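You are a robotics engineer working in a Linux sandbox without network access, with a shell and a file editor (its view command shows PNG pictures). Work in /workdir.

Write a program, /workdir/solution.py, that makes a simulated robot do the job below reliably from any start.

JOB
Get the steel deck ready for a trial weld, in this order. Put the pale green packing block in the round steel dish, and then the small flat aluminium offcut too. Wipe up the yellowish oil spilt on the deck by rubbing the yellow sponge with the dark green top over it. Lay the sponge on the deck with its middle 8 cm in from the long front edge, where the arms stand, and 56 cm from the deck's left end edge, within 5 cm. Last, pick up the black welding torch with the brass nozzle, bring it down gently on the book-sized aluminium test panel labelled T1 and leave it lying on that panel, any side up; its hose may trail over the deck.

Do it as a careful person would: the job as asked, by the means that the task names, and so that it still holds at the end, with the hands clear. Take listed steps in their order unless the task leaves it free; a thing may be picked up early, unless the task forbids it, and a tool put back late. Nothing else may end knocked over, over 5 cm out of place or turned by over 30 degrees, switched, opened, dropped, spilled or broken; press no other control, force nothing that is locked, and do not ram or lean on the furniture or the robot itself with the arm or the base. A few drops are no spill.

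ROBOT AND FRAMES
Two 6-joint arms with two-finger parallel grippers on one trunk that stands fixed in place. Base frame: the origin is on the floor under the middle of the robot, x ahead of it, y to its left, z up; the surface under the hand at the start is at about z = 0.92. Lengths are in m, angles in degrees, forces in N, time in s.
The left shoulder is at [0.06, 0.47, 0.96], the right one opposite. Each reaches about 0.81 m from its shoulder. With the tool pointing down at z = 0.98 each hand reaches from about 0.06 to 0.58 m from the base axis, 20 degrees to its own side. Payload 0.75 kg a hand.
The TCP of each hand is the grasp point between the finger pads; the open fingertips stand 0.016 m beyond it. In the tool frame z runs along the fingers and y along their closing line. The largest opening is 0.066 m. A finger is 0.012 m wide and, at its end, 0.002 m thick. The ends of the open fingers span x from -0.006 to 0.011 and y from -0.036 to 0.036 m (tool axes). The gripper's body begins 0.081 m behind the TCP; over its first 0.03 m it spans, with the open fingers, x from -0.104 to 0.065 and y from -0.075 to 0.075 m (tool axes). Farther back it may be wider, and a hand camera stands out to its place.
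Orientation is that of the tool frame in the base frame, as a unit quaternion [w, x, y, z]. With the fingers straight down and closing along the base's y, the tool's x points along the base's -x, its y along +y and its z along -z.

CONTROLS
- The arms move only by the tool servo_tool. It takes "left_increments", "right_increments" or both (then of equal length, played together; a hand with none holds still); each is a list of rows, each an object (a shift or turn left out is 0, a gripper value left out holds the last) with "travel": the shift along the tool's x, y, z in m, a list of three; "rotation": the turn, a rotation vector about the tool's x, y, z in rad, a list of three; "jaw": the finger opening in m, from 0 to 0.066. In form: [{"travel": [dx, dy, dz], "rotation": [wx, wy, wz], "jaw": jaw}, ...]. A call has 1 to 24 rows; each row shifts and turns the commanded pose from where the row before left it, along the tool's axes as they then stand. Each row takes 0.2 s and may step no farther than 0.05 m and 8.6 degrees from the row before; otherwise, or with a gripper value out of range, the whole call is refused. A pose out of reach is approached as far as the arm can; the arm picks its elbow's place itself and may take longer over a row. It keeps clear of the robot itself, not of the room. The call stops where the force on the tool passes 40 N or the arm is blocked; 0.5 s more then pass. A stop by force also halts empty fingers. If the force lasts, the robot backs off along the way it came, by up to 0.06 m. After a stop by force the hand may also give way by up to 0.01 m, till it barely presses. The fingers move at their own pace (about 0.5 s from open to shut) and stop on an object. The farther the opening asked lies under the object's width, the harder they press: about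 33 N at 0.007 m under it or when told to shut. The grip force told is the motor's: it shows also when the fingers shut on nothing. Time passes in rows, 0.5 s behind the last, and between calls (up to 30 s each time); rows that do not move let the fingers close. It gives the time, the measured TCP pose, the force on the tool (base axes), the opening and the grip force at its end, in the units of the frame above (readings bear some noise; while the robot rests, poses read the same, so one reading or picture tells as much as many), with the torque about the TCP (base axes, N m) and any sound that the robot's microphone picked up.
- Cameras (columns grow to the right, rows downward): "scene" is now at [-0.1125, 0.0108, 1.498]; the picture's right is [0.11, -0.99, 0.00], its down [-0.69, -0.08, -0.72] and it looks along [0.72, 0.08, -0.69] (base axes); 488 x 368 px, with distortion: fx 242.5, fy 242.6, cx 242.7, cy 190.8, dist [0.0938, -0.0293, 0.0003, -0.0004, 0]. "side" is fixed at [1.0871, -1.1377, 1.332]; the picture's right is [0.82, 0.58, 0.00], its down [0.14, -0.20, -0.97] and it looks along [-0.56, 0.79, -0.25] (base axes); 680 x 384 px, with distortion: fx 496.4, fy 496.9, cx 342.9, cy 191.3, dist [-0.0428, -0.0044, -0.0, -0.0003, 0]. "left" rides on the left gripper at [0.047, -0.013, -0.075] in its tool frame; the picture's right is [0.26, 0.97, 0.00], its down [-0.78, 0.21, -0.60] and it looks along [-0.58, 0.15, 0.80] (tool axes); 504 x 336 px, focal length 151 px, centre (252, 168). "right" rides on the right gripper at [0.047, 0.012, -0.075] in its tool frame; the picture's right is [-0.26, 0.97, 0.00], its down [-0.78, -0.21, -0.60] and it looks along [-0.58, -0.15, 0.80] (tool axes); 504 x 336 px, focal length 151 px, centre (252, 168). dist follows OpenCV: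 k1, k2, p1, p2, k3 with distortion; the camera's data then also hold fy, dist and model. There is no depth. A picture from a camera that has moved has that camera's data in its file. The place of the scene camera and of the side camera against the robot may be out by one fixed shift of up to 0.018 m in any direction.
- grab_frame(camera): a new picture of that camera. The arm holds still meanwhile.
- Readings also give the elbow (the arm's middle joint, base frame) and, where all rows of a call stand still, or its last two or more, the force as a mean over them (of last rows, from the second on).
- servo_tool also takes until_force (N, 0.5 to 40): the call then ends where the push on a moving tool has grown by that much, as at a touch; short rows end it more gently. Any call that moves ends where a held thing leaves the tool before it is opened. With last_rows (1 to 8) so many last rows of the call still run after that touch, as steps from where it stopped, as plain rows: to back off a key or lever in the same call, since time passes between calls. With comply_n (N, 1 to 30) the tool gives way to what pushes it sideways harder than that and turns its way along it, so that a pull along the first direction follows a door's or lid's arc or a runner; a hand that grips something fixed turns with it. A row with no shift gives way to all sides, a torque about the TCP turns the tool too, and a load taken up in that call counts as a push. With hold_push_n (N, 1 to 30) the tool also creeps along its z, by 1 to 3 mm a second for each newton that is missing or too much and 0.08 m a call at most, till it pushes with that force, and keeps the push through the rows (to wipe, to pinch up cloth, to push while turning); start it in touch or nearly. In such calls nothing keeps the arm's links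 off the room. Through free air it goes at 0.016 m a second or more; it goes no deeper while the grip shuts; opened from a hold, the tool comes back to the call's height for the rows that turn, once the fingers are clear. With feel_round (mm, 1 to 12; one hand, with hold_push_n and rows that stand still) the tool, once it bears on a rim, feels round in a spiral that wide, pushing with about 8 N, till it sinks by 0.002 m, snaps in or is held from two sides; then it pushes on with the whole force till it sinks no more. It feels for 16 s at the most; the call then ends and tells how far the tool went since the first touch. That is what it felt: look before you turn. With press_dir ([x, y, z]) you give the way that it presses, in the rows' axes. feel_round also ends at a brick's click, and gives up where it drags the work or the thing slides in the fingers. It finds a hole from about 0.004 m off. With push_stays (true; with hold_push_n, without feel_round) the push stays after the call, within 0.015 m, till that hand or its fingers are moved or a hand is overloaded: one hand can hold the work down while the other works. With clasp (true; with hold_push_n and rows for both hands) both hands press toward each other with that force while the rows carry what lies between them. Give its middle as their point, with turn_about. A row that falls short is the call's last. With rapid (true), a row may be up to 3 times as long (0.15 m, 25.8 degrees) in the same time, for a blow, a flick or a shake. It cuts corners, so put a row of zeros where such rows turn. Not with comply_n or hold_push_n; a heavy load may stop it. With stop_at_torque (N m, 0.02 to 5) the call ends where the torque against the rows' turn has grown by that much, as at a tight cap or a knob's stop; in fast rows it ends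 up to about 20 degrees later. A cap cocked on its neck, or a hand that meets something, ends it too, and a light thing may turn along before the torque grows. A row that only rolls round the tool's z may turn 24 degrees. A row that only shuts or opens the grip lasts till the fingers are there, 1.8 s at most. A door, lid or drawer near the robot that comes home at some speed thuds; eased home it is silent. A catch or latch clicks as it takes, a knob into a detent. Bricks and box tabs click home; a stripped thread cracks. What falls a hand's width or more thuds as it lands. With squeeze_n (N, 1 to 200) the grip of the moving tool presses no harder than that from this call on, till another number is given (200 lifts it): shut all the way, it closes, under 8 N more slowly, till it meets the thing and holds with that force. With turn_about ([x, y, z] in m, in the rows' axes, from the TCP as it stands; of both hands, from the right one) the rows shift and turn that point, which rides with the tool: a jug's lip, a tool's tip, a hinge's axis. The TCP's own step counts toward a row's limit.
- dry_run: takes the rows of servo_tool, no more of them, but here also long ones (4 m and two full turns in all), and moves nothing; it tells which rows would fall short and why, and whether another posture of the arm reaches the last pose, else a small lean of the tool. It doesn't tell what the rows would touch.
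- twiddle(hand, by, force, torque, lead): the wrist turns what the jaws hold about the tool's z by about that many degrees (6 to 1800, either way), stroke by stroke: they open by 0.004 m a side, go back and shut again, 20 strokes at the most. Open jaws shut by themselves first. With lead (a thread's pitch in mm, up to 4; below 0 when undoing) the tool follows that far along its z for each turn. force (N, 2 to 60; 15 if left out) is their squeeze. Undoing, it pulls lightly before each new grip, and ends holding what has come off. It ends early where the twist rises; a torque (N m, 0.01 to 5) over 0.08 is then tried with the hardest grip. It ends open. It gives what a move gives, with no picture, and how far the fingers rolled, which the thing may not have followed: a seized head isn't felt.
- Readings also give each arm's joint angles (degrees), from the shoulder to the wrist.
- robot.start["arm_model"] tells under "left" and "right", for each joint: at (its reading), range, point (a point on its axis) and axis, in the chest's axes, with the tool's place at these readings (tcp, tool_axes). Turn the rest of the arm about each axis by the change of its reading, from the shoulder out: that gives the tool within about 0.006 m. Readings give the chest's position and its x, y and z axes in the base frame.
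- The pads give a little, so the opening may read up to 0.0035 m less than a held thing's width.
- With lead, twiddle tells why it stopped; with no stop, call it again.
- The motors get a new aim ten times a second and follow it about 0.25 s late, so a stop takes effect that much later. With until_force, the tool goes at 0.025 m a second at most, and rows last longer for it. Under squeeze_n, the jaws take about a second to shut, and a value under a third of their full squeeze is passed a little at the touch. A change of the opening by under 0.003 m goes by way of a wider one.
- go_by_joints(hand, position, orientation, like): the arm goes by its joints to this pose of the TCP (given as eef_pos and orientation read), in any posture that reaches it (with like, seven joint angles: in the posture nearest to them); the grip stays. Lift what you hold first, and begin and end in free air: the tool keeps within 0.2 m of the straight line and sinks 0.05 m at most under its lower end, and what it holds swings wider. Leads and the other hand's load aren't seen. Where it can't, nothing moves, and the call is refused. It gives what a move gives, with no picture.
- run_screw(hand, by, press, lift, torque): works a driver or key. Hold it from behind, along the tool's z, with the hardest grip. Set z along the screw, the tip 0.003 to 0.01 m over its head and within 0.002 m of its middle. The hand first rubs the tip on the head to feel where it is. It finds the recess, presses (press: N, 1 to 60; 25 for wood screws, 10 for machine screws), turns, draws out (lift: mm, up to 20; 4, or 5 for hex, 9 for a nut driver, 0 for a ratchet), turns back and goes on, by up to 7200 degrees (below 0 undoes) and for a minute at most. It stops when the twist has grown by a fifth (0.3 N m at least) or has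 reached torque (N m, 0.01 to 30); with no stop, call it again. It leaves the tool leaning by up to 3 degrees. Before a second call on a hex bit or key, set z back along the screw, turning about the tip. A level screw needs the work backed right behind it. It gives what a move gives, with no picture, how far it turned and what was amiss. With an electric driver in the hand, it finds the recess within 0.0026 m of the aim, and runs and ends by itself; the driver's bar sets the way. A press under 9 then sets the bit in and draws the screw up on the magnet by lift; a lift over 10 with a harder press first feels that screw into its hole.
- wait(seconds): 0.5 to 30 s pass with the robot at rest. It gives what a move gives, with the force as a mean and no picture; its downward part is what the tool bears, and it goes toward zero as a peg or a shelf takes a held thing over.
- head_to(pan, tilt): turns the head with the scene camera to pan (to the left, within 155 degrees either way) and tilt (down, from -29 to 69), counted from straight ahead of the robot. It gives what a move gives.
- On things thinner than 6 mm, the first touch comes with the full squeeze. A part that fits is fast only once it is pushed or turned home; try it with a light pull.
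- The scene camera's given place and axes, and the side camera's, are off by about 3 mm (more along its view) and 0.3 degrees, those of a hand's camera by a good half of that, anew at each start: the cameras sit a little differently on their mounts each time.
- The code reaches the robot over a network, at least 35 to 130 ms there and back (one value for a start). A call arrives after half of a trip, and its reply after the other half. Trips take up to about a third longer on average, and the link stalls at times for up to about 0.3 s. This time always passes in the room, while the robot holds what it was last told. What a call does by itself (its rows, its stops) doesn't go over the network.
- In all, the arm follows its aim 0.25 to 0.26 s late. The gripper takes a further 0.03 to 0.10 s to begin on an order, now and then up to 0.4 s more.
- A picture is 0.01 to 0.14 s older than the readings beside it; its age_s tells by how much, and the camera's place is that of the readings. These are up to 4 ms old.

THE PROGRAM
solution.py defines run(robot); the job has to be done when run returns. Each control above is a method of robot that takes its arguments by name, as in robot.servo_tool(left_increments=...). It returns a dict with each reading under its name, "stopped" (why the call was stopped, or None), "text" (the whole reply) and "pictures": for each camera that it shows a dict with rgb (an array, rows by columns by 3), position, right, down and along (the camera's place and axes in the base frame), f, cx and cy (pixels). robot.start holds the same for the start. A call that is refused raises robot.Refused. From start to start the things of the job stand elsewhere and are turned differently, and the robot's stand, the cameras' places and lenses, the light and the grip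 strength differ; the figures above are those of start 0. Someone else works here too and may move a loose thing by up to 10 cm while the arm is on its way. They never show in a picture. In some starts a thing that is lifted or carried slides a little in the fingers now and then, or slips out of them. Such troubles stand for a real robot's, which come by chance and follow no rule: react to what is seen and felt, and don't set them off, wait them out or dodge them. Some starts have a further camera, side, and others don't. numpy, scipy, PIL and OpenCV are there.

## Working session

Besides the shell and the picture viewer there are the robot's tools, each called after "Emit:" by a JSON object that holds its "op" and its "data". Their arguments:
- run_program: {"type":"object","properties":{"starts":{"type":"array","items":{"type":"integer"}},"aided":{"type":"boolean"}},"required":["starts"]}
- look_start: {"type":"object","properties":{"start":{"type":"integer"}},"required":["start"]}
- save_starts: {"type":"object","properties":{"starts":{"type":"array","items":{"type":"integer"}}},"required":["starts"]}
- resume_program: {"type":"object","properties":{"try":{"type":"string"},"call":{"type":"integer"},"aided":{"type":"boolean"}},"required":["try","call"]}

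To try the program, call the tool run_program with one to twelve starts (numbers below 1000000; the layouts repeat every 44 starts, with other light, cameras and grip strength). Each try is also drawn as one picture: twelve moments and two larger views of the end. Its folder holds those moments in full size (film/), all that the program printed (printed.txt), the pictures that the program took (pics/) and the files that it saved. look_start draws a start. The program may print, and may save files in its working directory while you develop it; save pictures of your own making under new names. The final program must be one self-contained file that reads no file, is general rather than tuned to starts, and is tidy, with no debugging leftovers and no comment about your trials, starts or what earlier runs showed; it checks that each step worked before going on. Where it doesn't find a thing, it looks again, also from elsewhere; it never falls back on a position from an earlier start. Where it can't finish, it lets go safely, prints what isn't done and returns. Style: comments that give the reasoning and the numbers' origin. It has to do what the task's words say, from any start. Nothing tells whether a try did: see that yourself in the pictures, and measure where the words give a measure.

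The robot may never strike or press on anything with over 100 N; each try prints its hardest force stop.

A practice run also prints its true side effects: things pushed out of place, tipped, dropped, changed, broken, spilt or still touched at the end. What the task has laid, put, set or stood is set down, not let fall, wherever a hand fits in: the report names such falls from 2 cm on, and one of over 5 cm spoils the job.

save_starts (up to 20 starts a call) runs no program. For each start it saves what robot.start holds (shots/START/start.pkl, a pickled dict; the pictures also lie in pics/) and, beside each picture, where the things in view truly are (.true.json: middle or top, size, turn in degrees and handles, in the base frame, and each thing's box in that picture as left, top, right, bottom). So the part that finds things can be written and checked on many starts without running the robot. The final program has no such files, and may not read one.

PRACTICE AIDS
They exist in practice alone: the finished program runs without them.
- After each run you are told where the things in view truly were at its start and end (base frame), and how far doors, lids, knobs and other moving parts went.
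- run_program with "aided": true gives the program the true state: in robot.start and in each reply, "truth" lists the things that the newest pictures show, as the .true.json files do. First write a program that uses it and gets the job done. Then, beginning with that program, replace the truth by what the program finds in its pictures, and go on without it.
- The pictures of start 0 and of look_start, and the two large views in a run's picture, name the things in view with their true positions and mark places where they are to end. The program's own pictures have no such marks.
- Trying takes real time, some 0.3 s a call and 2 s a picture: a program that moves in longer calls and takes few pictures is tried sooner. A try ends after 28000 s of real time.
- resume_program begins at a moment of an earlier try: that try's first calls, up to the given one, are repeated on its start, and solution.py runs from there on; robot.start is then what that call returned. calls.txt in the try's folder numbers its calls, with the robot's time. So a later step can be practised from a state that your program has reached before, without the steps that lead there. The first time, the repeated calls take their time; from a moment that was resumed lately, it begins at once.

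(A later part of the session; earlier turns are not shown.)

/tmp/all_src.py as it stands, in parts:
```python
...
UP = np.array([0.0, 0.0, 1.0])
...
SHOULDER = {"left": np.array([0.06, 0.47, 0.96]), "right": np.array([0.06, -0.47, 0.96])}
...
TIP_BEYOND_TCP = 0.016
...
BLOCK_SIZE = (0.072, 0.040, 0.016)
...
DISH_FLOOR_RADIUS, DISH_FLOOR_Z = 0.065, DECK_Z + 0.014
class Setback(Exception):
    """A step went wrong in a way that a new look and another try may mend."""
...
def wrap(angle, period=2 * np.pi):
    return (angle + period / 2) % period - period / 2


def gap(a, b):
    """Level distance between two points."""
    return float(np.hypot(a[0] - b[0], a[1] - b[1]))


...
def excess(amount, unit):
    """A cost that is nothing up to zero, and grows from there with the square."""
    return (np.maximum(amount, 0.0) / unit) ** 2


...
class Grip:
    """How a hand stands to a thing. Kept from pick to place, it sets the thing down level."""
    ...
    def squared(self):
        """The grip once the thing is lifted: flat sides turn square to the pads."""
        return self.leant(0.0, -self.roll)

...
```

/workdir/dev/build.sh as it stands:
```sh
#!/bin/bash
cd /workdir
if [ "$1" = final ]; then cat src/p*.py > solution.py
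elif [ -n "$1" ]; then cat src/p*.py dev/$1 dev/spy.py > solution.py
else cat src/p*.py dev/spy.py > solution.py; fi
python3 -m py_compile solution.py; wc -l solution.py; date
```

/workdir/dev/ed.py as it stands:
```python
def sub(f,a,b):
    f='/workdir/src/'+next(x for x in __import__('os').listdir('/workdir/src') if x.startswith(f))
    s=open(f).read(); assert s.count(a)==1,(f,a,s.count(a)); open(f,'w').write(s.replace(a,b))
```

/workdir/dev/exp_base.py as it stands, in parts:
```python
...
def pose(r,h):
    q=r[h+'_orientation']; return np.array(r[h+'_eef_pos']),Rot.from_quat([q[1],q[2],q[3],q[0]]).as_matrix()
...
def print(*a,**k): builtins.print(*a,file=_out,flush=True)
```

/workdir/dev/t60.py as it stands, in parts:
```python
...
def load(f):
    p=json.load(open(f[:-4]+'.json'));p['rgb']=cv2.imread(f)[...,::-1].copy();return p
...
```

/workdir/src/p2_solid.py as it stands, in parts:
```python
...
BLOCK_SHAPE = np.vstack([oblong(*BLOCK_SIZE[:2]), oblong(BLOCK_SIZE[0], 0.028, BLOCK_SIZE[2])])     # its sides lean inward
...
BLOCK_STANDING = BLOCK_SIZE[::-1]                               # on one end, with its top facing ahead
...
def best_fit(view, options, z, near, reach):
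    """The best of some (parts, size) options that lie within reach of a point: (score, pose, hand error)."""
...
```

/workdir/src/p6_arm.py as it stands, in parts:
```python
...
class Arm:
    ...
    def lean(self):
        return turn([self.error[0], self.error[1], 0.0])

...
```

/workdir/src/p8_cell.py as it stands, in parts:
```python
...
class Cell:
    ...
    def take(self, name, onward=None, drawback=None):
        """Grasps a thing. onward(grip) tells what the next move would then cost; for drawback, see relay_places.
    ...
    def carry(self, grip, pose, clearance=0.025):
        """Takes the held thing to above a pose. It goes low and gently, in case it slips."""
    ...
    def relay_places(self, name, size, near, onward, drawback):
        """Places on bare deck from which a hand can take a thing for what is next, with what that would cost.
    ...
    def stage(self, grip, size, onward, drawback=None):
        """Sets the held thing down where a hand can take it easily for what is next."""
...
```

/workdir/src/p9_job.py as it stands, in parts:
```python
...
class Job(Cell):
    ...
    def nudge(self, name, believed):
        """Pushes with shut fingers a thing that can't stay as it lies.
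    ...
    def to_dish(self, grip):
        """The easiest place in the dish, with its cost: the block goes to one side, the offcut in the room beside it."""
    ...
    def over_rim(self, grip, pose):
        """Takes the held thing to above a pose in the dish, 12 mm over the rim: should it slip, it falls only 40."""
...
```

```bash
cd /workdir; cat src/p8*
```

```text
# ---------------------------------------------------------------- knowing where things are, and moving them

RELAY_COST = 4.0                # setting a thing down to take it anew, in units of Grip.strain
HEAD_POSES = ((0, 48), (25, 45), (-25, 45), (0, 60), (0, 33))       # pan and tilt; the first shows the whole deck
# The least score that counts as a find, midway between those of true and of chance matches.
ENOUGH = {"panel": 0.44, "dish": 0.42, "block": 0.55, "offcut": 0.72, "sponge": 0.72, "torch": 0.28, "nozzle": 0.35}


class Cell:
    """The robot and what it knows of the deck."""

    def __init__(self, robot):
        self.robot = robot
        self.arms = {side: Arm(robot, side) for side in SIDES}
        self.known = {}             # name: pose
        self.head_corner = None     # the deck's front left corner, where the head camera saw it
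        self.oil = None             # points of the spill, where the head camera saw them
        self.finished = set()       # the things that were last set down at their goal, and the oil once gone
        self.held_size = None       # of the thing last grasped, as it lay
        self.failed_grips = []      # since the last one that held
        self.overview = None        # the head camera's last picture with the arms parked
        self.by_head = {}           # where that camera, uncorrected, saw things that haven't been handled since
        self.head_errors = []       # from there to where a hand saw them

    def things(self, *without):
        return [pose for name, pose in self.known.items() if name not in without]

    def level_at(self, points):
        """The height of what a thing lies on at these points."""
        z = np.full(np.shape(points)[:-1], DECK_Z)
        if "panel" in self.known:
            z[self.known["panel"].inside(points) > 0] = PANEL_Z
        if "dish" in self.known:
            z[np.linalg.norm((points - self.known["dish"].point)[..., :2], axis=-1) < DISH_RIM_RADIUS] = DISH_FLOOR_Z
        return z[()]

    def ground(self, points):
        """The same, but with the floor where they are off the deck's front edge."""
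        return self.level_at(points) * (self.corner.local(points)[..., 0] > 0.01)

    def find(self, view, name, near=(0.5, 0.0), reach=0.75):
        """A thing's pose in a view, or None; and what the view tells of the hand's error."""
        if name in ("panel", "dish"):
            score, pose = find_panel(view, self.corner) if name == "panel" else find_dish(view, near, reach)
            return (pose if score > ENOUGH[name] else None), None
        finder = {"block": find_block, "offcut": partial(find_offcut, ground=self.ground), "sponge": find_sponge,
                  "torch": find_torch, "nozzle": partial(find_nozzle, torch=self.known.get("torch"))}[name]
        # A find in mid air is doubted. But the long torch may stand out from the panel's edge,
        # and from as near as a hand looks, the size of its parts tells their height.
        doubt = 0.03 if name in ("torch", "nozzle") and view.tcp is not None else 0.15
        best = (ENOUGH[name], None, None)
        by_dish = "dish" in self.known and gap(near, self.known["dish"].point) < reach + DISH_FLOOR_RADIUS
        for z in (DECK_Z, PANEL_Z) + ((DISH_FLOOR_Z,) if by_dish and name in ("block", "offcut") else ()):
            score, pose, *error = finder(view, z, near, reach)
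            if pose is not None and (z == DISH_FLOOR_Z) == (self.level_at(pose.point) == DISH_FLOOR_Z):
                score -= doubt * (z != self.level_at(pose.point))
                if score > best[0]:
                    best = (score, pose, error[0] if error else None)
        return best[1:]

    def head_view(self):
        view = View(self.robot.grab_frame(camera="scene")["pictures"]["scene"])
        view.eye += self.head_error
        for arm in self.arms.values():
            arm.hide_in(view)
        return view.balance()

    @property
    def head_error(self):
        return np.median(self.head_errors or [np.zeros(3)], axis=0)

    @property
    def corner(self):
        return Pose(self.head_corner.point + self.head_error, self.head_corner.yaw)

    def find_deck(self):
        """Looks for the deck's corner, which may lie outside the picture until the head is turned."""
        for pan, tilt in HEAD_POSES:
            self.robot.head_to(pan=pan, tilt=tilt)
            corner = find_corner(self.head_view())
            if corner is not None:
                self.head_corner = Pose(corner.point - self.head_error, corner.yaw)
                return
        raise Setback("can't see the deck's edges")

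    def survey(self, *needed):
        """Parks the arms and looks over the deck, from other head poses too while something needed is missing."""
        for arm in self.arms.values():
            arm.park()
        if self.head_corner is None:
            self.find_deck()
        self.by_head = {}
        for pan, tilt in HEAD_POSES:
            self.robot.head_to(pan=pan, tilt=tilt)
            view = self.head_view()
            if (pan, tilt) == HEAD_POSES[0]:
                self.overview = view
            for name in ("panel", "dish", "block", "sponge", "torch", "nozzle"):
                if name not in self.by_head and (name != "nozzle" or "torch" in self.by_head):
                    pose, _ = self.find(view, name)
                    if pose is not None:
                        self.known[name], self.by_head[name] = pose, pose.point - self.head_error
            if self.oil is None:
                # A spill is some 45 cm2; small patches of its colour are the fringes of other things.
                spills = [spots for spots in oil_spots(view, (0.5, 0.0), (0.25, 0.6), 0.06) if len(spots) > 100]
                self.oil = spills[0] - self.head_error if spills else None
            if self.oil is not None:
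                self.by_head["oil"] = self.oil
            missing = [name for name in needed if name not in self.by_head]
            if not missing:
                if (pan, tilt) != HEAD_POSES[0]:
                    self.robot.head_to(pan=HEAD_POSES[0][0], tilt=HEAD_POSES[0][1])
                return
        raise Setback("can't see the " + " or the ".join(missing))

    def glance(self, name):
        """Looks for a thing with the head, past the arms as they stand; returns its pose, or None."""
        pose, _ = self.find(self.head_view(), name)
        if pose is not None:
            self.known[name] = pose
        return pose

    def sight(self, arm, name, near=None, view=None, reach=0.13):
        """Looks from the hand for a thing that may have been moved by 0.1 m; returns its pose, or None."""
        near = self.known[name].point if near is None else near
        pose, error = self.find(view or arm.look(), name, near, reach)
        if pose is None:
            return None
        self.known[name] = pose
        if name == "sponge":                    # its outline is large and crisp enough to tell the lean
            arm.error += error
        # The head camera is off by up to 18 mm and the hand by 10; more means that the thing was moved.
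        seen = self.by_head.pop(name, None)
        if seen is not None and gap(seen, pose.point) < 0.035:
            self.head_errors.append(at_height(pose.point - seen, 0.0))
        return pose

    def sight_again(self, arm, name):
        # Seen end on, the offcut may vanish in the glare. The last look then stands, and the grip tells the rest.
        if self.sight(arm, name) is None and name != "offcut":
            raise Setback(f"the {name} isn't where it was")
        return self.known[name]

    def use(self, side):
        self.arms[SIDES[side == SIDES[0]]].park()
        return self.arms[side]

    def take(self, name, onward=None, drawback=None):
        """Grasps a thing. onward(grip) tells what the next move would then cost; for drawback, see relay_places.

        Returns the grip, and the cost above which the thing had better be set down and taken anew.
        """
        relays = self.relay_places(name, self.known[name].size, self.known[name].point, onward, drawback) if onward else []
        for _ in range(4):
            size, things = self.known[name].size, self.things(name)
            best = (np.inf, None, None, None)
            for strain, grip, pose in grips_for(name, self.known[name], things):
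                # Leant another way, the hand also sees the thing from elsewhere.
                strain += sum(0.5 * (failed.side == grip.side and abs(failed.pitch - grip.pitch) < 0.2)
                              for failed in self.failed_grips)
                if strain < best[0]:
                    by_relay = RELAY_COST + easiest(grip.squared(), size, relays, things)[0]
                    cost = strain + (min(onward(grip), by_relay) if onward else 0.0)
                    best = min(best, (cost, grip, pose, by_relay), key=lambda way: way[0])
            _, grip, planned, by_relay = best
            if grip is None:
                raise Setback(f"the {name} is out of reach")
            self.failed_grips.append(grip)
            arm, axes = self.use(grip.side), grip.axes(planned.yaw)
            arm.travel(grip.point(planned, grip.hold.jaw) - 0.075 * axes[:, 2], axes, JAW_OPEN)
            pose = self.sight_again(arm, name)
            if pose.size == BLOCK_STANDING:
                raise Setback("the block stands on its end")
            if gap(pose.point, planned.point) < 0.03 and abs(wrap(pose.yaw - planned.yaw, np.pi)) < 0.2:
                self.grasp(arm, grip, pose.toward(planned.yaw))
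                self.failed_grips = []
                return grip, by_relay
            self.failed_grips.pop()
        raise Setback(f"the {name} doesn't stay in one place")

    def sight_closer(self, arm, name, yaw):
        """Another look at a thing that the hand is about to take; returns its pose, facing as near this yaw as it can."""
        before = self.known[name]
        seen = self.sight_again(arm, name)
        if gap(seen.point, before.point) > 0.02 or seen.size != before.size:
            raise Setback(f"the {name} has moved")
        return seen.toward(yaw)

    def close_in(self, arm, grip, pose):
        """Comes down round a thing that the hand has in sight, aiming anew on the way; returns where it lies."""
        point, axes = grip.point(pose, grip.hold.jaw), grip.axes(pose.yaw)
        arm.go(point - 0.05 * axes[:, 2], axes, stride=0.015)
        arm.settle(point - 0.05 * axes[:, 2], 0.0015, slack=0.01)
        pose = self.sight_closer(arm, grip.name, pose.yaw)
        point, axes = grip.point(pose, grip.hold.jaw), grip.axes(pose.yaw)
        above = point + (0.012 + min(pose.size[2], 0.016)) * UP
        arm.go(above, axes, grip.hold.jaw, 0.01)
        arm.settle(above, slack=0.005)
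        arm.lower(point[2], 7.0)
        return pose

    def straddle(self, arm, grip, sponge):
        """Does the same for the sponge, which is as wide as the fingers open.

        A finger that came down on its edge would roll it over. So the hand is rolled, and its lower finger
        goes down well beside the sponge and pushes it along. The other one then just clears the far edge.
        """
        def ease(way):
            """An arm that draws in sags, so it should reach out as the roll is undone."""
            point, axes = grip.point(sponge, JAW_OPEN), grip.leant(0.0, way * roll).axes(sponge.yaw)
            return stretch(arm.side, point, axes) + (wrist_bend(arm.side, point, axes) < 0.2)

        def plan():
            """The level and the rolled hand's axes, and the TCP of each with that finger at the sponge's side."""
            axes, rolled = grip.axes(sponge.yaw), grip.leant(0.0, way * roll).axes(sponge.yaw)
            tip = np.array([0.0, -way * JAW_OPEN / 2, TIP_BEYOND_TCP])
            beside = grip.point(sponge, JAW_OPEN) + axes @ tip
            beside += axes[:, 2] * (sponge.point[2] + sponge.size[2] - 0.004 - beside[2]) / axes[2, 2]
            return axes, rolled, beside - axes @ tip, beside - rolled @ tip

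        def come_in(*steps):
            """Through places given by how far that finger is short of the sponge's side, and drawn back."""
            for short, back in steps:
                arm.step_to(touching - short * way * axes[:, 1] - back * axes[:, 2], rolled)

        roll = np.radians(15)           # puts the tips 17 mm apart in height, and the sponge's top midway
        way = min((1, -1), key=ease)
        axes, rolled, level, touching = plan()
        # A joint that turns back makes the hand rise or sink by 10 mm or more, so it comes in on one slant.
        arm.go(touching - 0.04 * way * axes[:, 1] - 0.06 * axes[:, 2], rolled, stride=0.015)
        come_in((0.032, 0.045), (0.024, 0.03))
        sponge = self.sight_closer(arm, "sponge", sponge.yaw)
        axes, rolled, level, touching = plan()
        come_in((0.016, 0.014), (0.01, 0.002), (0.005, 0.0), (0.0, 0.0), (-0.003, 0.0))
        # Were the hand to draw back even by a millimetre, the second finger would catch. So it keeps on pushing.
        across = way * axes[:, 1]
        arm.step_to(level + 0.01 * across, axes)
        arm.step_to(level + 0.012 * across + 0.005 * axes[:, 2], axes)
        # Open fingers read 0.2 N at most, unless the sponge is rolling between them.
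        if arm.grip_force > 0.45:
            raise Setback("a finger has caught the sponge's edge")
        sponge = Pose(sponge.point + across * ((arm.point - level) @ across), sponge.yaw, sponge.size)
        arm.settle(grip.point(sponge, JAW_OPEN))
        return sponge

    def grasp(self, arm, grip, pose):
        name, hold = grip.name, grip.hold
        pose = (self.straddle if pose.size == SPONGE_SIZE else self.close_in)(arm, grip, pose)
        if arm.point[2] > grip.point(pose, hold.jaw)[2] + 0.011:
            raise Setback(f"the fingers didn't get down round the {name}")
        arm.shut(hold.shut_to * pose.size[1], hold.squeeze, pose)
        self.held_size = self.known.pop(name).size
        self.by_head.pop(name, None)
        # Foam that is askew pushes back with half the force. Hard things may read 3.5 mm under their width.
        if arm.grip_force < 4.5 if hold.shut_to else not -0.005 < arm.jaw - pose.size[1] < 0.003:
            raise Setback(f"the fingers have a poor hold of the {name}")

    def drag_free(self, name):
        """Presses on a thing that has fallen where the fingers don't get round it, and slides it to where they do."""
        thing, things = self.known[name], self.things(name)
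        # The fingertips may stand any way round, and a little off its middle.
        spots = thing.place(lattice((-0.012, 0, 0.012), (-0.008, 0, 0.008), thing.size[2:]))
        ways = [(strain + 100 * gap(spot, thing.point), grip, top) for spot in spots for yaw in np.arange(4) * np.pi / 4
                for strain, grip, top in grips_for("top", Pose(spot, yaw), things)]
        if not ways:
            raise Setback(f"the {name} is out of reach")
        _, grip, top = min(ways, key=lambda way: way[0])
        offset = at_height(top.point - thing.point, 0.0)
        arm, axes = self.use(grip.side), grip.axes(top.yaw)
        arm.travel(grip.point(top, 0.0) - 0.06 * axes[:, 2], axes, JAW_OPEN)
        thing = self.sight_again(arm, name)
        best = (np.inf, None)
        for shift in [way * heading(yaw) for way in (0.015, 0.03, 0.05, 0.08) for yaw in np.arange(12) * np.pi / 6]:
            moved = Pose(thing.point + shift, thing.yaw, thing.size)
            moved.point[2] = self.ground(moved.point)
            under = moved.place(footprint(thing.size, 0.008))
            # It is to end no higher than it lies, and flat on one level.
            if DECK_Z <= moved.point[2] <= thing.point[2] and (self.ground(under) == moved.point[2]).all():
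                strains = [strain for strain, _, _ in grips_for(name, moved, things)] + [np.inf]
                best = min(best, (strains[0] + 20 * np.linalg.norm(shift), shift), key=lambda way: way[0])
        if best[1] is None:
            raise Setback(f"the {name} is hemmed in")
        point = grip.point(Pose(thing.point + offset + thing.size[2] * UP, top.yaw), 0.0)
        arm.go(point + 0.025 * UP, axes, 0.0, 0.01)
        arm.settle(point + 0.025 * UP, 0.003, slack=0.005)
        arm.lower(point[2])
        goal = arm.point + best[1]
        arm.shift(-0.004 * UP)                  # some 8 N, and the tips grip it better than the steel does
        arm.shift(best[1], 0.006)
        arm.settle(goal, 0.004, slack=0.03)
        arm.rise(arm.point[2] + 0.03, 0.01)
        self.known[name] = Pose(at_height(thing.point + best[1], self.level_at(thing.point + best[1])), thing.yaw, thing.size)

    def ceiling(self, start, end):
        """The height of the tallest thing that a load would pass over on this straight way."""
        return heights(self.things(), np.linspace(start, end, 30)[:, None] + footprint((0.12, 0.12))).max()

    def carry(self, grip, pose, clearance=0.025):
        """Takes the held thing to above a pose. It goes low and gently, in case it slips."""
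        arm = self.arms[grip.side]
        point, axes = grip.point(pose, arm.jaw), grip.axes(pose.yaw)
        z = max(self.ceiling(arm.point, point), pose.point[2]) + point[2] - pose.point[2] + clearance
        arm.rise(z, 0.01)
        arm.go(drawn_in(arm.side, at_height(point, z + 0.012), axes), axes, stride=0.015)      # 12 mm for the sag
        arm.rise(z - 0.008, 0.01)

    def set_down(self, grip, pose):
        """Lowers the held thing from above a pose till it touches, and lets go."""
        arm = self.arms[grip.side]
        point, axes = grip.point(pose, arm.jaw), grip.axes(pose.yaw)
        ground = heights(self.things(), pose.place(footprint(pose.size, 0.02))).max()
        above = at_height(point, min(max(ground - pose.point[2], 0.0) + point[2] + 0.018, arm.point[2]))
        arm.go(above, axes, stride=0.01)
        arm.settle(above, 0.003, slack=0.008)
        arm.lower(point[2])
        if arm.point[2] > point[2] + 0.018:
            raise Setback(f"the {grip.name} met something on its way down")
        self.known[grip.name] = Pose(pose.point + at_height(arm.point - point, 0.0), pose.yaw, pose.size)
        arm.release(min(pose.size[1] + 0.008, JAW_OPEN))

    def relay_places(self, name, size, near, onward, drawback):
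        """Places on bare deck from which a hand can take a thing for what is next, with what that would cost.

        onward(grip) is the cost of that next move, and drawback(spots) counts against some places.
        """
        things, view, (least, most) = self.things(name), self.overview, HOLDS[name].pitches
        options = [Grip(name, side, np.radians(pitch)) for side in SIDES for pitch in np.arange(least, most + 1, 10)]
        costs = np.minimum([onward(option) for option in options], 100.0)
        options = [(cost, option) for cost, option in zip(costs, options) if cost < costs.min() + 6]
        cluttered = ((np.abs(view.green) > 0.06) | (view.light < 0.5)).astype(np.float32)      # tools and hose
        oil = np.zeros((0, 3)) if self.oil is None or "oil" in self.finished else self.oil[::10] + self.head_error
        everywhere = lattice(np.arange(0.24, 0.56, 0.015), np.arange(-0.5, 0.4, 0.015), (DECK_Z,))
        places = []
        for yaw in np.radians(np.arange(0, 180, 15)):
            frame = Pose(np.zeros(3), yaw, size)
            area = everywhere[:, None] + frame.place(footprint(size, 0.015))
            spots = everywhere[(heights(things, area).max(1) == DECK_Z) & (self.corner.local(area)[..., 0].min(1) > 0.015)
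                               & (sample(cluttered, view.project(area)).max(1) < 0.5)]
            # The next hand's fingers open to 20 mm beside it, and both hands may be 10 mm off.
            cost = sum(3.0 * (heights(things, spots[:, None] + frame.place(footprint(size, room))).max(1) > DECK_Z)
                       for room in (0.021, 0.027, 0.033))
            cost += 3 * np.linalg.norm(spots - near, axis=1) + (drawback(spots) if drawback else 0.0)
            cost += 4 * (frame.inside(oil - spots[:, None]) > -0.012).any(1)
            taking = np.full(len(spots), np.inf)
            for next_cost, option in options:
                outward = np.arctan2(*(spots - SHOULDER[option.side])[:, 1::-1].T)
                for way in (yaw, yaw + np.pi):
                    faced = np.abs(wrap(way - outward)) < 1.45
                    taking[faced] = np.minimum(taking[faced], next_cost + option.strain(spots[faced], way, things))
            usable = taking < np.inf
            places += [(spots[usable], way, (cost + taking)[usable]) for way in (yaw, yaw + np.pi) if usable.any()]
        return places

    def stage(self, grip, size, onward, drawback=None):
        """Sets the held thing down where a hand can take it easily for what is next."""
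        places = self.relay_places(grip.name, size, self.arms[grip.side].point, onward, drawback)
        _, pose = easiest(grip, size, places, self.things())
        if pose is None:
            raise Setback(f"no free place to set the {grip.name} down")
        self.carry(grip, pose)
        self.set_down(grip, pose)

    def let_go(self):
        """Whatever a hand still holds is brought down till it rests; then the hands open and rise."""
        for arm in self.arms.values():
            if arm.load is not None:
                arm.load = None
                arm.lower(self.level_at(arm.point) + TIP_BEYOND_TCP + 0.01)
            if not arm.parked:
                arm.release()
```

```bash
cd /workdir; cat src/p9*
```

```text
# ---------------------------------------------------------------- the job

SPONGE_GOAL = (0.08, -0.56, 0.0)    # from the deck's front left corner, as the job says


class Job(Cell):
    """Each step does one move from a new survey, and returns True once it sees that its work is done."""

    def __init__(self, robot):
        super().__init__(robot)
        self.mishap = None          # where a hand was when something last went wrong
        self.tries = Counter()      # of the moves that are varied, or given up, when they come round again

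    def insist(self, step, *args, rounds=20):
        for _ in range(rounds):
            try:
                if step(*args):
                    return True
            except Setback as setback:
                print("Trying again:", setback)
                self.mishap = next((arm.point for arm in self.arms.values() if not arm.parked), None)
                self.let_go()
        return False

    def search(self, name, likely):
        """For a thing that the head camera doesn't show, a hand looks: where it should be, then round about."""
        hints = [self.known.pop(name).point] if name in self.known else []
        hints += [point for point in (self.mishap, likely) if point is not None]
        # Glare may hide it, and that moves with the camera, so no two searches look from the same places.
        self.tries["search"] += 1
        yaws = self.tries["search"] + np.arange(5) * 2 * np.pi / 5
        around = [hint + way * heading(yaw + 10 * way) for way in (0.06, 0.12) for hint in hints for yaw in yaws]
        for spot in hints + around:
            side = nearer_side(spot)
            # The picture is widest along the closing line, so that goes along the panel.
            axes = tool_axes(facing(side, Pose(spot, self.known["panel"].yaw + np.pi / 2)).yaw)
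            arm = self.use(side)
            arm.travel(drawn_in(side, at_height(spot, PANEL_Z + 0.12), axes), axes, JAW_OPEN)
            if self.sight(arm, name, spot):
                return
        raise Setback(f"can't see the {name}")

    def nudge(self, name, believed):
        """Pushes with shut fingers a thing that can't stay as it lies.

        The block on its end, or the sponge on its side, is tipped over right side up. A sponge
        that is too far off to be taken crosswise is swung round till it points at the shoulder.
        """
        side = nearer_side(believed.point)
        arm, outward = self.use(side), bearing(believed.point - SHOULDER[side])
        axes = tool_axes(outward, np.radians(35))
        arm.travel(drawn_in(side, believed.point + 0.11 * UP - 0.06 * heading(outward), axes), axes, JAW_OPEN)
        thing = self.sight(arm, name, believed.point)
        if thing is None or thing.size != believed.size:
            return
        if thing.size == BLOCK_STANDING:
            tips = thing.place(lattice((0.05, 0.025, 0.0, -0.025), (0.0,), (0.055,)))
        elif thing.size == SPONGE_ON_SIDE:
            # It slides on the steel unless the push is just under its upper edge, and rises with that.
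            tips = thing.place([(0.0, 0.055, 0.057), (0.0, 0.035, 0.057), (0.0, 0.02, 0.057),
                                (0.0, 0.008, 0.061), (0.0, -0.005, 0.064), (0.0, -0.02, 0.062)])
        else:
            thing = facing(side, thing)
            askew = wrap(thing.yaw - outward)
            if abs(askew) < 0.4:
                raise Setback("the sponge is out of reach")
            # Pushed 30 mm from its middle, it pivots about as far on the other side. A tip
            # 10 mm above the deck pushes it too low to tip it over.
            pivot, flank = np.array([-0.03, 0.0, 0.0]), np.copysign(thing.size[1] / 2, askew)
            tips = [thing.place((0.03, flank + np.copysign(0.02, flank), 0.01))]
            for swung in np.linspace(0, np.clip(askew, -0.9, 0.9), 5):
                tips.append(Pose(thing.place(pivot), thing.yaw - swung).place((0.03, flank, 0.01) - pivot))
        points = np.array(tips) - TIP_BEYOND_TCP * axes[:, 2]
        arm.go(points[0] + 0.045 * UP, axes, 0.0, 0.02)
        arm.go(points[0], stride=0.01)
        arm.settle(points[0], 0.003)
        for point in points[1:]:
            arm.step_to(point, axes)
        arm.shift(0.01 * UP + (points[-2] - points[-1]) / 2, 0.015)

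    # ---- the block and the offcut

    def to_dish(self, grip):
        """The easiest place in the dish, with its cost: the block goes to one side, the offcut in the room beside it."""
        middle = at_height(self.known["dish"].point, DISH_FLOOR_Z)
        if grip.name == "block":
            places = [(middle + np.outer((0.016, -0.016), heading(yaw + np.pi / 2)), yaw, 0.0)
                      for yaw in np.radians(np.arange(0, 360, 20))]
            return easiest(grip.squared(), BLOCK_SIZE, places, self.things("block"))
        block = Pose(at_height(self.known["block"].point, DISH_FLOOR_Z), self.known["block"].yaw)
        along, across, _ = block.local(middle)
        # 45 mm between their middles leaves room for a finger. On top of the block is the last resort.
        spots = block.place([(along, np.copysign(0.045, across), 0), (along, np.copysign(0.04, across), 0), (0, 0, BLOCK_SIZE[2])])
        places = [(spots, block.yaw + flip, np.array([0.0, 1.0, 2 * RELAY_COST])) for flip in (0, np.pi)]
        return easiest(grip.squared(), OFFCUT_SIZE, places, self.things("offcut"))

    def over_rim(self, grip, pose):
        """Takes the held thing to above a pose in the dish, 12 mm over the rim: should it slip, it falls only 40."""
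        arm, axes = self.arms[grip.side], grip.axes(pose.yaw)
        point = grip.point(Pose(at_height(pose.point, DISH_RIM_Z + 0.012), pose.yaw), arm.jaw)
        way, back = gap(arm.point, point), heading(bearing(arm.point - point))
        if way > 0.1 or arm.point[2] < point[2] - 0.012:
            self.carry(grip, Pose(at_height(pose.point + min(way, 0.19) * back, DISH_RIM_Z), pose.yaw), 0.012)
        # How far the arm sags depends on the way it goes, so that is taken out on the same line, short of the rim.
        for short in (0.13, 0.0):
            if short < way:
                goal = drawn_in(arm.side, point + short * back, axes, FULL_STRETCH)
                # Nearer the shoulder it sags less, by some 5 mm in 0.1 m.
                nearer = np.clip(stretch(arm.side, arm.point, axes) - stretch(arm.side, goal, axes), 0.0, 0.1)
                arm.step_to(goal - 0.05 * nearer * UP, axes, 0.015)

    def in_dish(self, name):
        return gap(self.known[name].point, self.known["dish"].point) < DISH_FLOOR_RADIUS

    def put_in_dish(self, name):
        if name in self.known and self.known[name].size == BLOCK_STANDING:     # before the head camera overrules a hand
            self.nudge(name, self.known.pop(name))
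        self.survey("panel", "dish")
        # The head camera barely shows the offcut, so where a hand last saw it or set it down stands.
        if name not in self.by_head and (name == "block" or name not in self.known or self.mishap is not None):
            self.search(name, self.known["panel"].point)
        self.mishap = None
        thing = self.known[name]
        stuck = len(self.failed_grips) > 2 or not grips_for(name, thing, self.things(name))
        # One that has slipped in and leans on the wall is laid flat, if the fingers can be got round it.
        flat = thing.size in (BLOCK_SIZE, OFFCUT_SIZE) and all(
            gap(corner, self.known["dish"].point) < DISH_RIM_RADIUS for corner in thing.place(box(thing.size)))
        if self.in_dish(name) and (flat or name in self.finished or stuck and self.tries["drag " + name] > 1):
            return True
        if stuck:
            self.tries["drag " + name] += 1
            self.failed_grips = []
            self.drag_free(name)
            return False

        def onward(grip):
            return self.to_dish(grip)[0]

        self.finished.discard(name)
        grip, by_relay = self.take(name, onward)
        grip, arm = grip.squared(), self.arms[grip.side]
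        cost, pose = self.to_dish(grip)
        for _ in range(3):
            if pose is None or cost > by_relay or self.held_size == BLOCK_LEANING:
                break
            # The camera looks ahead of the fingers; from a little behind, it shows the whole dish.
            self.over_rim(grip, Pose(pose.place((-0.07 * np.sin(grip.pitch), 0, 0)), pose.yaw))
            view = arm.look()
            if not (self.sight(arm, "dish", view=view) or self.glance("dish")):
                break
            if name == "offcut":
                self.sight(arm, "block", self.known["dish"].point, view)
            cost, better = self.to_dish(grip)
            if better is not None and cost <= by_relay + 2 and gap(better.point, pose.point) < 0.04:
                self.over_rim(grip, better)
                self.set_down(grip, better)
                self.finished.add(name)
                if name == "block":
                    return bool(self.sight(arm, name)) and self.in_dish(name)
                # Bright on bright steel, the offcut may not show. Then the spot where it touched down counts.
                view = arm.look()
                self.sight(arm, "dish", view=view)
                self.sight(arm, name, view=view, reach=0.015)
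                return self.in_dish(name)
            pose = better
        self.stage(grip, self.held_size, onward)
        return False

    # ---- the sponge

    def room_to_topple(self, sponge):
        """Whether a sponge on its side would land on bare deck; it goes some 55 mm."""
        landing = sponge.place(footprint(SPONGE_SIZE, 0.015) - (0.0, 0.055, 0.0))
        return (self.ground(landing) == DECK_Z).all() and (heights(self.things("sponge"), landing) == DECK_Z).all()

    def wipe(self, grip, size):
        """Rubs the held sponge over the oil until the head camera sees none left."""
        arm = self.arms[grip.side]
        spill = self.oil + self.head_error
        middle, left_over = spill.mean(0), spill
        for _ in range(4):
            _, poses = wipe_path(grip, size, left_over, self.things())
            if poses is None:
                break
            self.carry(grip, poses[0])
            start, axes = grip.point(poses[0], arm.jaw), grip.axes(poses[0].yaw)
            arm.go(start + 0.015 * UP, axes, stride=0.01)
            arm.lower(start[2])
            for pose in poses[1:]:
                arm.move(at_height(grip.point(pose, arm.jaw), arm.point[2]), axes, stride=0.012,
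                         hold_push_n=3, press_dir=(-UP @ arm.aim_axes).tolist())
            # 0.18 m toward its own side, the hand is out of the head camera's way. It avoids having to
            # go high. So near the shoulder it must stand steeper, which dips one end of the sponge.
            aside = min((middle + (ahead, np.copysign(0.18, SHOULDER[grip.side][1]), 0) for ahead in (0, 0.03, 0.06, 0.09)),
                        key=lambda spot: self.ceiling(middle, spot))
            steeper = max(grip.pitch - np.radians(35), 0.0)
            self.carry(grip.leant(-steeper), Pose(aside, poses[0].yaw), 0.025 + steeper * size[0] / 2)
            view = self.head_view()
            # A streak too thin for full colour still comes to a quarter of it.
            traces = [spots for spots in oil_spots(view, middle, (0.12, 0.12), 0.04)
                      if np.linalg.norm(spill - spots.mean(0), axis=1).min() < 0.02]
            if not traces and view.look_up(spill)[1].mean() > 0.9:
                self.finished.add("oil")
                self.carry(grip, poses[0])
                return
            left_over = np.vstack(traces or [spill])

    def wipe_and_lay(self):
        self.survey("oil")
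        if "sponge" not in self.by_head:
            self.search("sponge", self.oil.mean(0))
        goal, sponge = self.corner.place(SPONGE_GOAL), self.known["sponge"]
        # It is to end lying flat. If it won't be righted, it does its work on its side.
        size, to_right = sponge.size, sponge.size == SPONGE_ON_SIDE and self.tries["right"] < 6
        self.tries["right"] += to_right
        if to_right and self.room_to_topple(sponge) or not grips_for("sponge", sponge, self.things("sponge")):
            self.finished.discard("sponge")
            self.nudge("sponge", sponge)
            return False
        # The job allows 50 mm; the rest is for the camera's error.
        if {"oil", "sponge"} <= self.finished and gap(sponge.point, goal) < 0.03 and not to_right:
            return True

        def to_goal(grip):
            spots = goal + np.array([off * heading(yaw) for off in (0.0, 0.012, 0.024) for yaw in np.arange(6) * np.pi / 3])
            places = [(spots, yaw, 150 * np.linalg.norm(spots - goal, axis=1)) for yaw in np.radians(np.arange(0, 360, 20))]
            return easiest(grip.squared(), size, places, self.things("sponge"))

        costs = {}

        def onward(grip):
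            key = (grip.side, grip.pitch, grip.offset, "oil" in self.finished)
            if key not in costs:
                costs[key] = to_goal(grip)[0]
                if "oil" not in self.finished:
                    rubbing, _ = wipe_path(grip.squared(), size, self.oil + self.head_error, self.things("sponge"))
                    costs[key] = rubbing + min(costs[key], 3 * RELAY_COST)
            # Taken near its end, or askew by its upper edge, it would work loose in the rubbing.
            return costs[key] + ("oil" not in self.finished) * (200 * abs(grip.offset) + 60 * abs(grip.roll))

        def drawback(spots):
            """It is the hardest of the things to take, and belongs at its goal only after the wiping."""
            return RELAY_COST + 20.0 * ("oil" not in self.finished) * (np.linalg.norm(spots - goal, axis=1) < 0.065)

        self.finished.discard("sponge")
        grip, by_relay = self.take("sponge", onward, drawback)
        fit_to_wipe, grip, size = onward(grip) <= by_relay, grip.squared(), self.held_size
        if to_right and size == SPONGE_ON_SIDE:
            self.stage(grip, (size[0], 0.16, size[2]), onward, drawback)        # with room to fall either way
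            return False
        if "oil" not in self.finished and fit_to_wipe:
            self.wipe(grip, size)
        _, pose = to_goal(grip)
        if "oil" in self.finished and pose is not None:
            self.carry(grip, pose)
            self.set_down(grip, pose)
            self.finished.add("sponge")
        else:
            self.stage(grip, size, onward, drawback)
        return False

    # ---- the torch

    def panel_spots(self):
        return self.known["panel"].place(lattice(np.arange(-0.12, 0.121, 0.005), np.arange(-0.07, 0.071, 0.005), PANEL_SIZE[2:]))

    def torch_margins(self, spots, yaw):
        """How far inside the panel the rings, the torch's middle and its nozzle's root are, with the handle at these spots."""
        return [self.known["panel"].inside(spots + Pose(np.zeros(3), yaw).place(local))
                for local in (RINGS_AT, TORCH_MIDDLE_AT, NOZZLE_ROOT_AT)]

    def draw_torch_near(self):
        """Lifts the nozzle a little, draws the torch in by it, and lays the nozzle on the panel.

        That brings the handle within reach. Also, taken by the handle, the torch may turn nozzle
        down in the fingers, and a nozzle that was still on the deck would plough the light panel along.
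        """
        panel, torch, spots = self.known["panel"], self.known["torch"], self.panel_spots()
        pulls = (spots - self.known["nozzle"].point) * (1, 1, 0)
        rings = torch.place(RINGS_AT) + pulls - SHOULDER[nearer_side(torch.point)]
        # The nozzle is to lie well inside. The handle trails behind as it now points: there it
        # should take an upright hand, as it does up to 0.5 m from the shoulder, and stay off the panel.
        drawback = (excess(0.05 - panel.inside(spots), 0.01) + 10 * np.linalg.norm(pulls, axis=1)
                    + excess(np.hypot(rings[:, 0], rings[:, 1]) - 0.5, 0.03)
                    + excess(panel.inside(torch.place((-HANDLE_SIZE[0] / 2, 0, 0)) + pulls) + 0.01, 0.01))
        grip, _ = self.take("nozzle")
        del self.known["torch"]
        _, pose = easiest(grip, NOZZLE_SIZE, [(spots, self.arms[grip.side].yaw, drawback)], [panel])
        if pose is None:
            raise Setback("the panel is out of reach")
        self.carry(grip, pose, 0.035)           # the neck slopes down from the nozzle, and must clear the panel too
        self.set_down(grip, pose)

    def torch_places(self, torch, spring_back):
        """Places that keep the torch on the panel, also once the hose has taken back that share of the turn."""
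        spots, places = self.panel_spots(), []
        for swing in np.radians(np.arange(-70, 71, 5)):
            drawback = abs(swing)
            for share in (1, 1 - spring_back):
                rings, middle, nozzle = self.torch_margins(spots, torch.yaw + share * swing)
                # The handle must bear. The light nozzle should too, but may stand out over the edge.
                drawback = (drawback + excess(0.015 - rings, 0.01) + excess(0.06 - middle, 0.025)
                            + np.clip(0.02 - nozzle, 0, 0.05) / 0.025)
            best = np.argsort(drawback)[:10]
            places.append((spots[best], torch.yaw + swing, drawback[best]))
        return places

    def lay_torch(self):
        self.survey("panel", "torch", "nozzle")
        torch = self.known["torch"]
        rings, middle, _ = self.torch_margins(torch.point, torch.yaw)
        # It is longer than the panel. With the handle borne, a nozzle that stands out stays 10 mm clear of the deck.
        if "torch" in self.finished and rings > -0.01 and middle > 0.025:
            return True
        self.finished.discard("torch")
        ways = grips_for("torch", torch, self.things("torch", "nozzle"))
        if not ways or ways[0][0] > 6.5 or max(middle, self.known["panel"].inside(self.known["nozzle"].point)) < 0.005:
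            self.draw_torch_near()
            return False
        grip, _ = self.take("torch")
        arm = self.arms[grip.side]
        del self.known["nozzle"]
        held = Pose(arm.point, arm.yaw)
        places = self.torch_places(held, 0.8 if self.tries["torch"] else 0.4)
        # The round handle may be rolled a little on the way.
        options = [grip.leant(0.0, roll) for roll in np.radians((-15, 0, 15))]
        (_, pose), grip = min(((easiest(option, HANDLE_SIZE, places, self.things()), option) for option in options),
                              key=lambda way: way[0][0] + 4 * abs(way[1].roll - grip.roll))
        if pose is None:
            raise Setback("the panel is out of reach")
        # Turned too far and back again, the torch drags the hose round, which then has less to spring back.
        # It goes with its nozzle raised by 5 degrees, and lands with that 2 degrees down, so that nothing drops.
        beyond = np.clip(wrap(pose.yaw - held.yaw), -0.6, 0.6)
        for stop in (Pose(pose.place((0, 0.1 * beyond, 0)), pose.yaw + beyond), pose):
            self.carry(grip.leant(np.radians(-5)), stop, 0.04)
        self.set_down(grip.leant(np.radians(2)), pose)
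        self.finished.add("torch")
        self.tries["torch"] += 1
        return False


def run(robot):
    job = Job(robot)
    steps = [("put the block in the dish", job.put_in_dish, "block"),
             ("put the offcut in the dish", job.put_in_dish, "offcut"),
             ("wipe up the oil and lay the sponge down", job.wipe_and_lay),
             ("lay the torch on the panel", job.lay_torch)]
    try:
        while steps and job.insist(*steps[0][1:]):
            steps.pop(0)
    except robot.Refused as refusal:
        print("A call was refused:", refusal)
    job.let_go()
    for words, *_ in steps:
        print("Not done:", words)
    if not steps:
        print("All done.")
```

```bash
cd /workdir; cat > /tmp/e1.py <<'EOF'
from ed import sub
sub('p2', '''BLOCK_STANDING = BLOCK_SIZE[::-1]                               # on one end, with its top facing ahead
''', '''BLOCK_STANDING = BLOCK_SIZE[::-1]                               # on one end, with its top facing ahead
BLOCK_OVERTURNED = (*BLOCK_SIZE[:2], 0.017)                     # upside down; the odd millimetre only marks it so
''')
sub('p2', '''    best = best_fit(view, [([part], BLOCK_SIZE) for part in parts], z, near, reach)
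    if best[0] < 0.8:
''', '''    best = best_fit(view, [([part], BLOCK_SIZE) for part in parts], z, near, reach)
    if best[0] < 0.88 and view.tcp is not None and z != DISH_FLOOR_Z:
        # Only a near and clean outline tells which way its sides lean.
        shape = BLOCK_SHAPE * (1, 1, -1) + BLOCK_SIZE[2] * UP
        fit = best_fit(view, [([(patch, shape)], BLOCK_OVERTURNED) for patch in patches], z, near, reach)
        if fit[0] > max(0.9, best[0] + 0.05):
            return fit
    if best[0] < 0.8:
''')
sub('p8', '''        relays = self.relay_places(name, self.known[name].size, self.known[name].point, onward, drawback) if onward else []
        for _ in range(4):
            size, things = self.known[name].size, self.things(name)
            best = (np.inf, None, None, None)
''', '''        for _ in range(4):
            size, things = self.known[name].size, self.things(name)
            relays = self.relay_places(name, size, self.known[name].point, onward, drawback) if onward else []
            best = (np.inf, None, None, None)
''')
sub('p8', '''            if gap(pose.point, planned.point) < 0.03 and abs(wrap(pose.yaw - planned.yaw, np.pi)) < 0.2:
                self.grasp''', '''            as_planned = gap(pose.point, planned.point) < 0.03 and abs(wrap(pose.yaw - planned.yaw, np.pi)) < 0.2
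            if as_planned and (pose.size != BLOCK_OVERTURNED or size == BLOCK_OVERTURNED):
                self.grasp''')
sub('p8', '''or seen.size != before.size:
            raise Setback(f"the {name} has moved")''', '''or seen.size[:2] != before.size[:2]:
            raise Setback(f"the {name} has moved")''')
sub('p9', '''    def over_rim(self, grip, pose):
        """Takes the held thing to above a pose in the dish, 12 mm over the rim: should it slip, it falls only 40."""
        arm, axes''', '''    def over_rim(self, grip, pose):
        """Takes the held thing to above a pose in the dish.

        The lightly held block goes only 12 mm over the rim, so that it would fall just 40.
        """
        if grip.name != "block":
            self.carry(grip, pose, 0.02)
            return
        arm, axes''')
sub('p9', '''    def in_dish(self, name):
''', '''    def stand_on_end(self, side, onward):
        """Leans the hand from 45 degrees forward to as far back, and so stands the held block up for a nudge."""
        grip = Grip("block", side, np.radians(-45))
        grip.hold = grip.hold._replace(tip_rise=BLOCK_SIZE[0] / 2 - TIP_BEYOND_TCP)
        self.stage(grip, (0.16, *BLOCK_STANDING[1:]), onward)       # with room to fall either way
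        self.known["block"].size = BLOCK_STANDING

    def in_dish(self, name):
''')
sub('p9', '''        def onward(grip):
            return self.to_dish(grip)[0]

        self.finished.discard(name)
        grip, by_relay = self.take(name, onward)
        grip, arm = grip.squared(), self.arms[grip.side]
''', '''        def to_right():
            size = self.known[name].size if name in self.known else self.held_size
            return size == BLOCK_OVERTURNED and self.tries["right block"] < 4

        def onward(grip):
            return excess(np.radians(45) - grip.pitch, 0.05) if to_right() else self.to_dish(grip)[0]

        self.finished.discard(name)
        grip, by_relay = self.take(name, onward)
        grip, arm = grip.squared(), self.arms[grip.side]
        if to_right():
            if grip.pitch > np.radians(38):
                self.stand_on_end(grip.side, onward)
            else:
                self.stage(grip, self.held_size, onward)
            self.tries["right block"] += 1
            return False
''')
sub('p9', '''self.tries["right"] < 6
        self.tries["right"] += to_right''', '''self.tries["right sponge"] < 6
        self.tries["right sponge"] += to_right''')
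EOF
PYTHONPATH=/workdir/dev python3 /tmp/e1.py; dev/build.sh e18.py; cat dev/e18.py; sed -n 1,50p runs/038_start2213/calls.txt | cut -c1-150; python3 - <<'EOF'
import pickle,glob
s=pickle.load(open(sorted(glob.glob('/workdir/shots/*/start.pkl'))[0],'rb'))
m=s['arm_model']['left']
print(m if not isinstance(m,dict) else {k:v for k,v in m.items()})
EOF
```

```text
1937 solution.py
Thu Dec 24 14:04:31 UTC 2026
# practice only: the block alone
def run(robot):
    job=Job(robot)
    print(job.insist(job.put_in_dish,'block',rounds=6))
    job.let_go()
1 2.6 s servo_tool
2 3.4 s go_by_joints
3 5.8 s servo_tool
4 6.6 s go_by_joints
5 7.8 s head_to
6 7.9 s grab_frame
7 9.4 s head_to
8 9.5 s grab_frame
9 16.4 s servo_tool
10 17.2 s servo_tool
11 17.3 s grab_frame
12 18.6 s servo_tool
13 19.4 s servo_tool
14 19.5 s grab_frame
15 21.1 s servo_tool
16 21.9 s servo_tool
17 22.7 s servo_tool
18 23.5 s servo_tool
19 24.3 s servo_tool
20 25.1 s servo_tool
21 25.9 s servo_tool
22 26.7 s servo_tool
23 28.9 s servo_tool
24 29.6 s servo_tool
25 31.4 s servo_tool
26 32.4 s servo_tool
27 34.9 s servo_tool
28 37.0 s servo_tool
29 38.5 s servo_tool
30 39.5 s servo_tool
31 40.5 s servo_tool
32 43.5 s servo_tool
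33 44.4 s go_by_joints
34 45.5 s head_to
35 45.6 s grab_frame
36 53.3 s servo_tool
37 54.8 s servo_tool
38 54.9 s grab_frame
39 56.3 s servo_tool
40 57.3 s servo_tool
41 58.1 s servo_tool
42 58.2 s grab_frame
43 60.0 s servo_tool
44 60.8 s servo_tool
45 61.6 s servo_tool
46 62.4 s servo_tool
47 63.2 s servo_tool
48 64.0 s servo_tool
49 64.8 s servo_tool
50 65.5 s servo_tool
{'at': [60.61, 21.84, 0.0, 49.01, 0.12, 109.93, 60.53], 'range': [[-175.0, 175.0], [-104.0, 70.0], [0.0, 0.0], [2.0, 178.0], [-175.0, 175.0], [-105.0, 126.0], [-175.0, 175.0]], 'point': [[0.06, 0.47, -0.0481], [0.06, 0.47, 0.0], [0.06, 0.47, 0.0], [0.1419, 0.3246, 0.2563], [0.2346, 0.16, 0.3219], [0.281, 0.0776, 0.3547], [0.2801, 0.0788, 0.25]], 'axis': [[0.0, 0.0, -1.0], [0.8713, 0.4907, 0.0], [0.0, 0.0, 0.0], [0.8713, 0.4907, 0.0], [-0.4636, 0.8231, -0.328], [0.8717, 0.4901, -0.002], [0.0084, -0.0109, 0.9999]], 'slides': [False, False, False, False, False, False, False], 'tcp': [0.2794, 0.0798, 0.155], 'tool_axes': [[-1.0, 0.0013, 0.0077], [0.0014, 0.9999, 0.0109], [-0.0076, 0.0109, -0.9999]]}
```

```bash
cd /workdir; cat > /tmp/e2.py <<'EOF'
from ed import sub
sub('p9', '''        self.stage(grip, (0.16, *BLOCK_STANDING[1:]), onward)       # with room to fall either way
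        self.known["block"].size = BLOCK_STANDING
''', '''        self.held_size = BLOCK_STANDING

        def drawback(spots):
            """Farther from the shoulder, the wrist would near its end stop."""
            return excess(np.linalg.norm(spots - SHOULDER[side], axis=1) - 0.3, 0.03)

        self.stage(grip, (0.16, *BLOCK_STANDING[1:]), onward, drawback)         # with room to fall either way
        self.known["block"].size = BLOCK_STANDING
''')
EOF
PYTHONPATH=/workdir/dev python3 /tmp/e2.py; dev/build.sh e18.py
```

```text
1943 solution.py
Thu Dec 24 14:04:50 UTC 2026
```

Emit:
{"op": "resume_program", "data": {"try": "038_start2213", "call": 35}}

```text
start 2213: the program ran to its end; ended at 274 s after 180 calls; force stops 0; side effects: sponge was laid on the spill, not wiped over it; picture: runs/039_start2213/film.png
truly, at the start (base frame, m): packing block middle [0.339, -0.162, 0.95], turned -78.0 degrees; steel parts dish middle [0.377, 0.296, 0.941], turned 171.0 degrees; aluminium offcut middle [0.362, -0.269, 0.945], turned -78.0 degrees; sponge middle [0.594, 0.185, 0.936]; steel deck top [0.62, -0.1, 0.92], turned -90.0 degrees; welding torch middle [0.691, -0.242, 0.938], turned -90.0 degrees; aluminium test panel middle [0.371, -0.216, 0.931], turned -78.0 degrees; gas nozzle middle [0.591, -0.151, 0.93], turned -90.0 degrees
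truly, at the end (base frame, m): packing block middle [0.381, 0.319, 0.942], turned -36.0 degrees; steel parts dish middle [0.378, 0.297, 0.941], turned 173.0 degrees; aluminium offcut middle [0.359, -0.264, 0.945], turned -75.0 degrees; sponge middle [0.594, 0.185, 0.936]; steel deck top [0.62, -0.1, 0.92], turned -90.0 degrees; welding torch middle [0.691, -0.242, 0.938], turned -90.0 degrees; aluminium test panel middle [0.364, -0.211, 0.931], turned -75.0 degrees; pliers middle [0.392, 0.499, 0.928], turned -90.0 degrees; scouring pad middle [0.71, 0.39, 0.925], turned -78.0 degrees
truly, parts that move: torch trigger slides from 0 (shut) to 5 (open) mm: -0 at the start, -0 to -0 on the way, -0 at the end
Trying again: the right hand lost its grip
Trying again: the fingers didn't get down round the block
True
```

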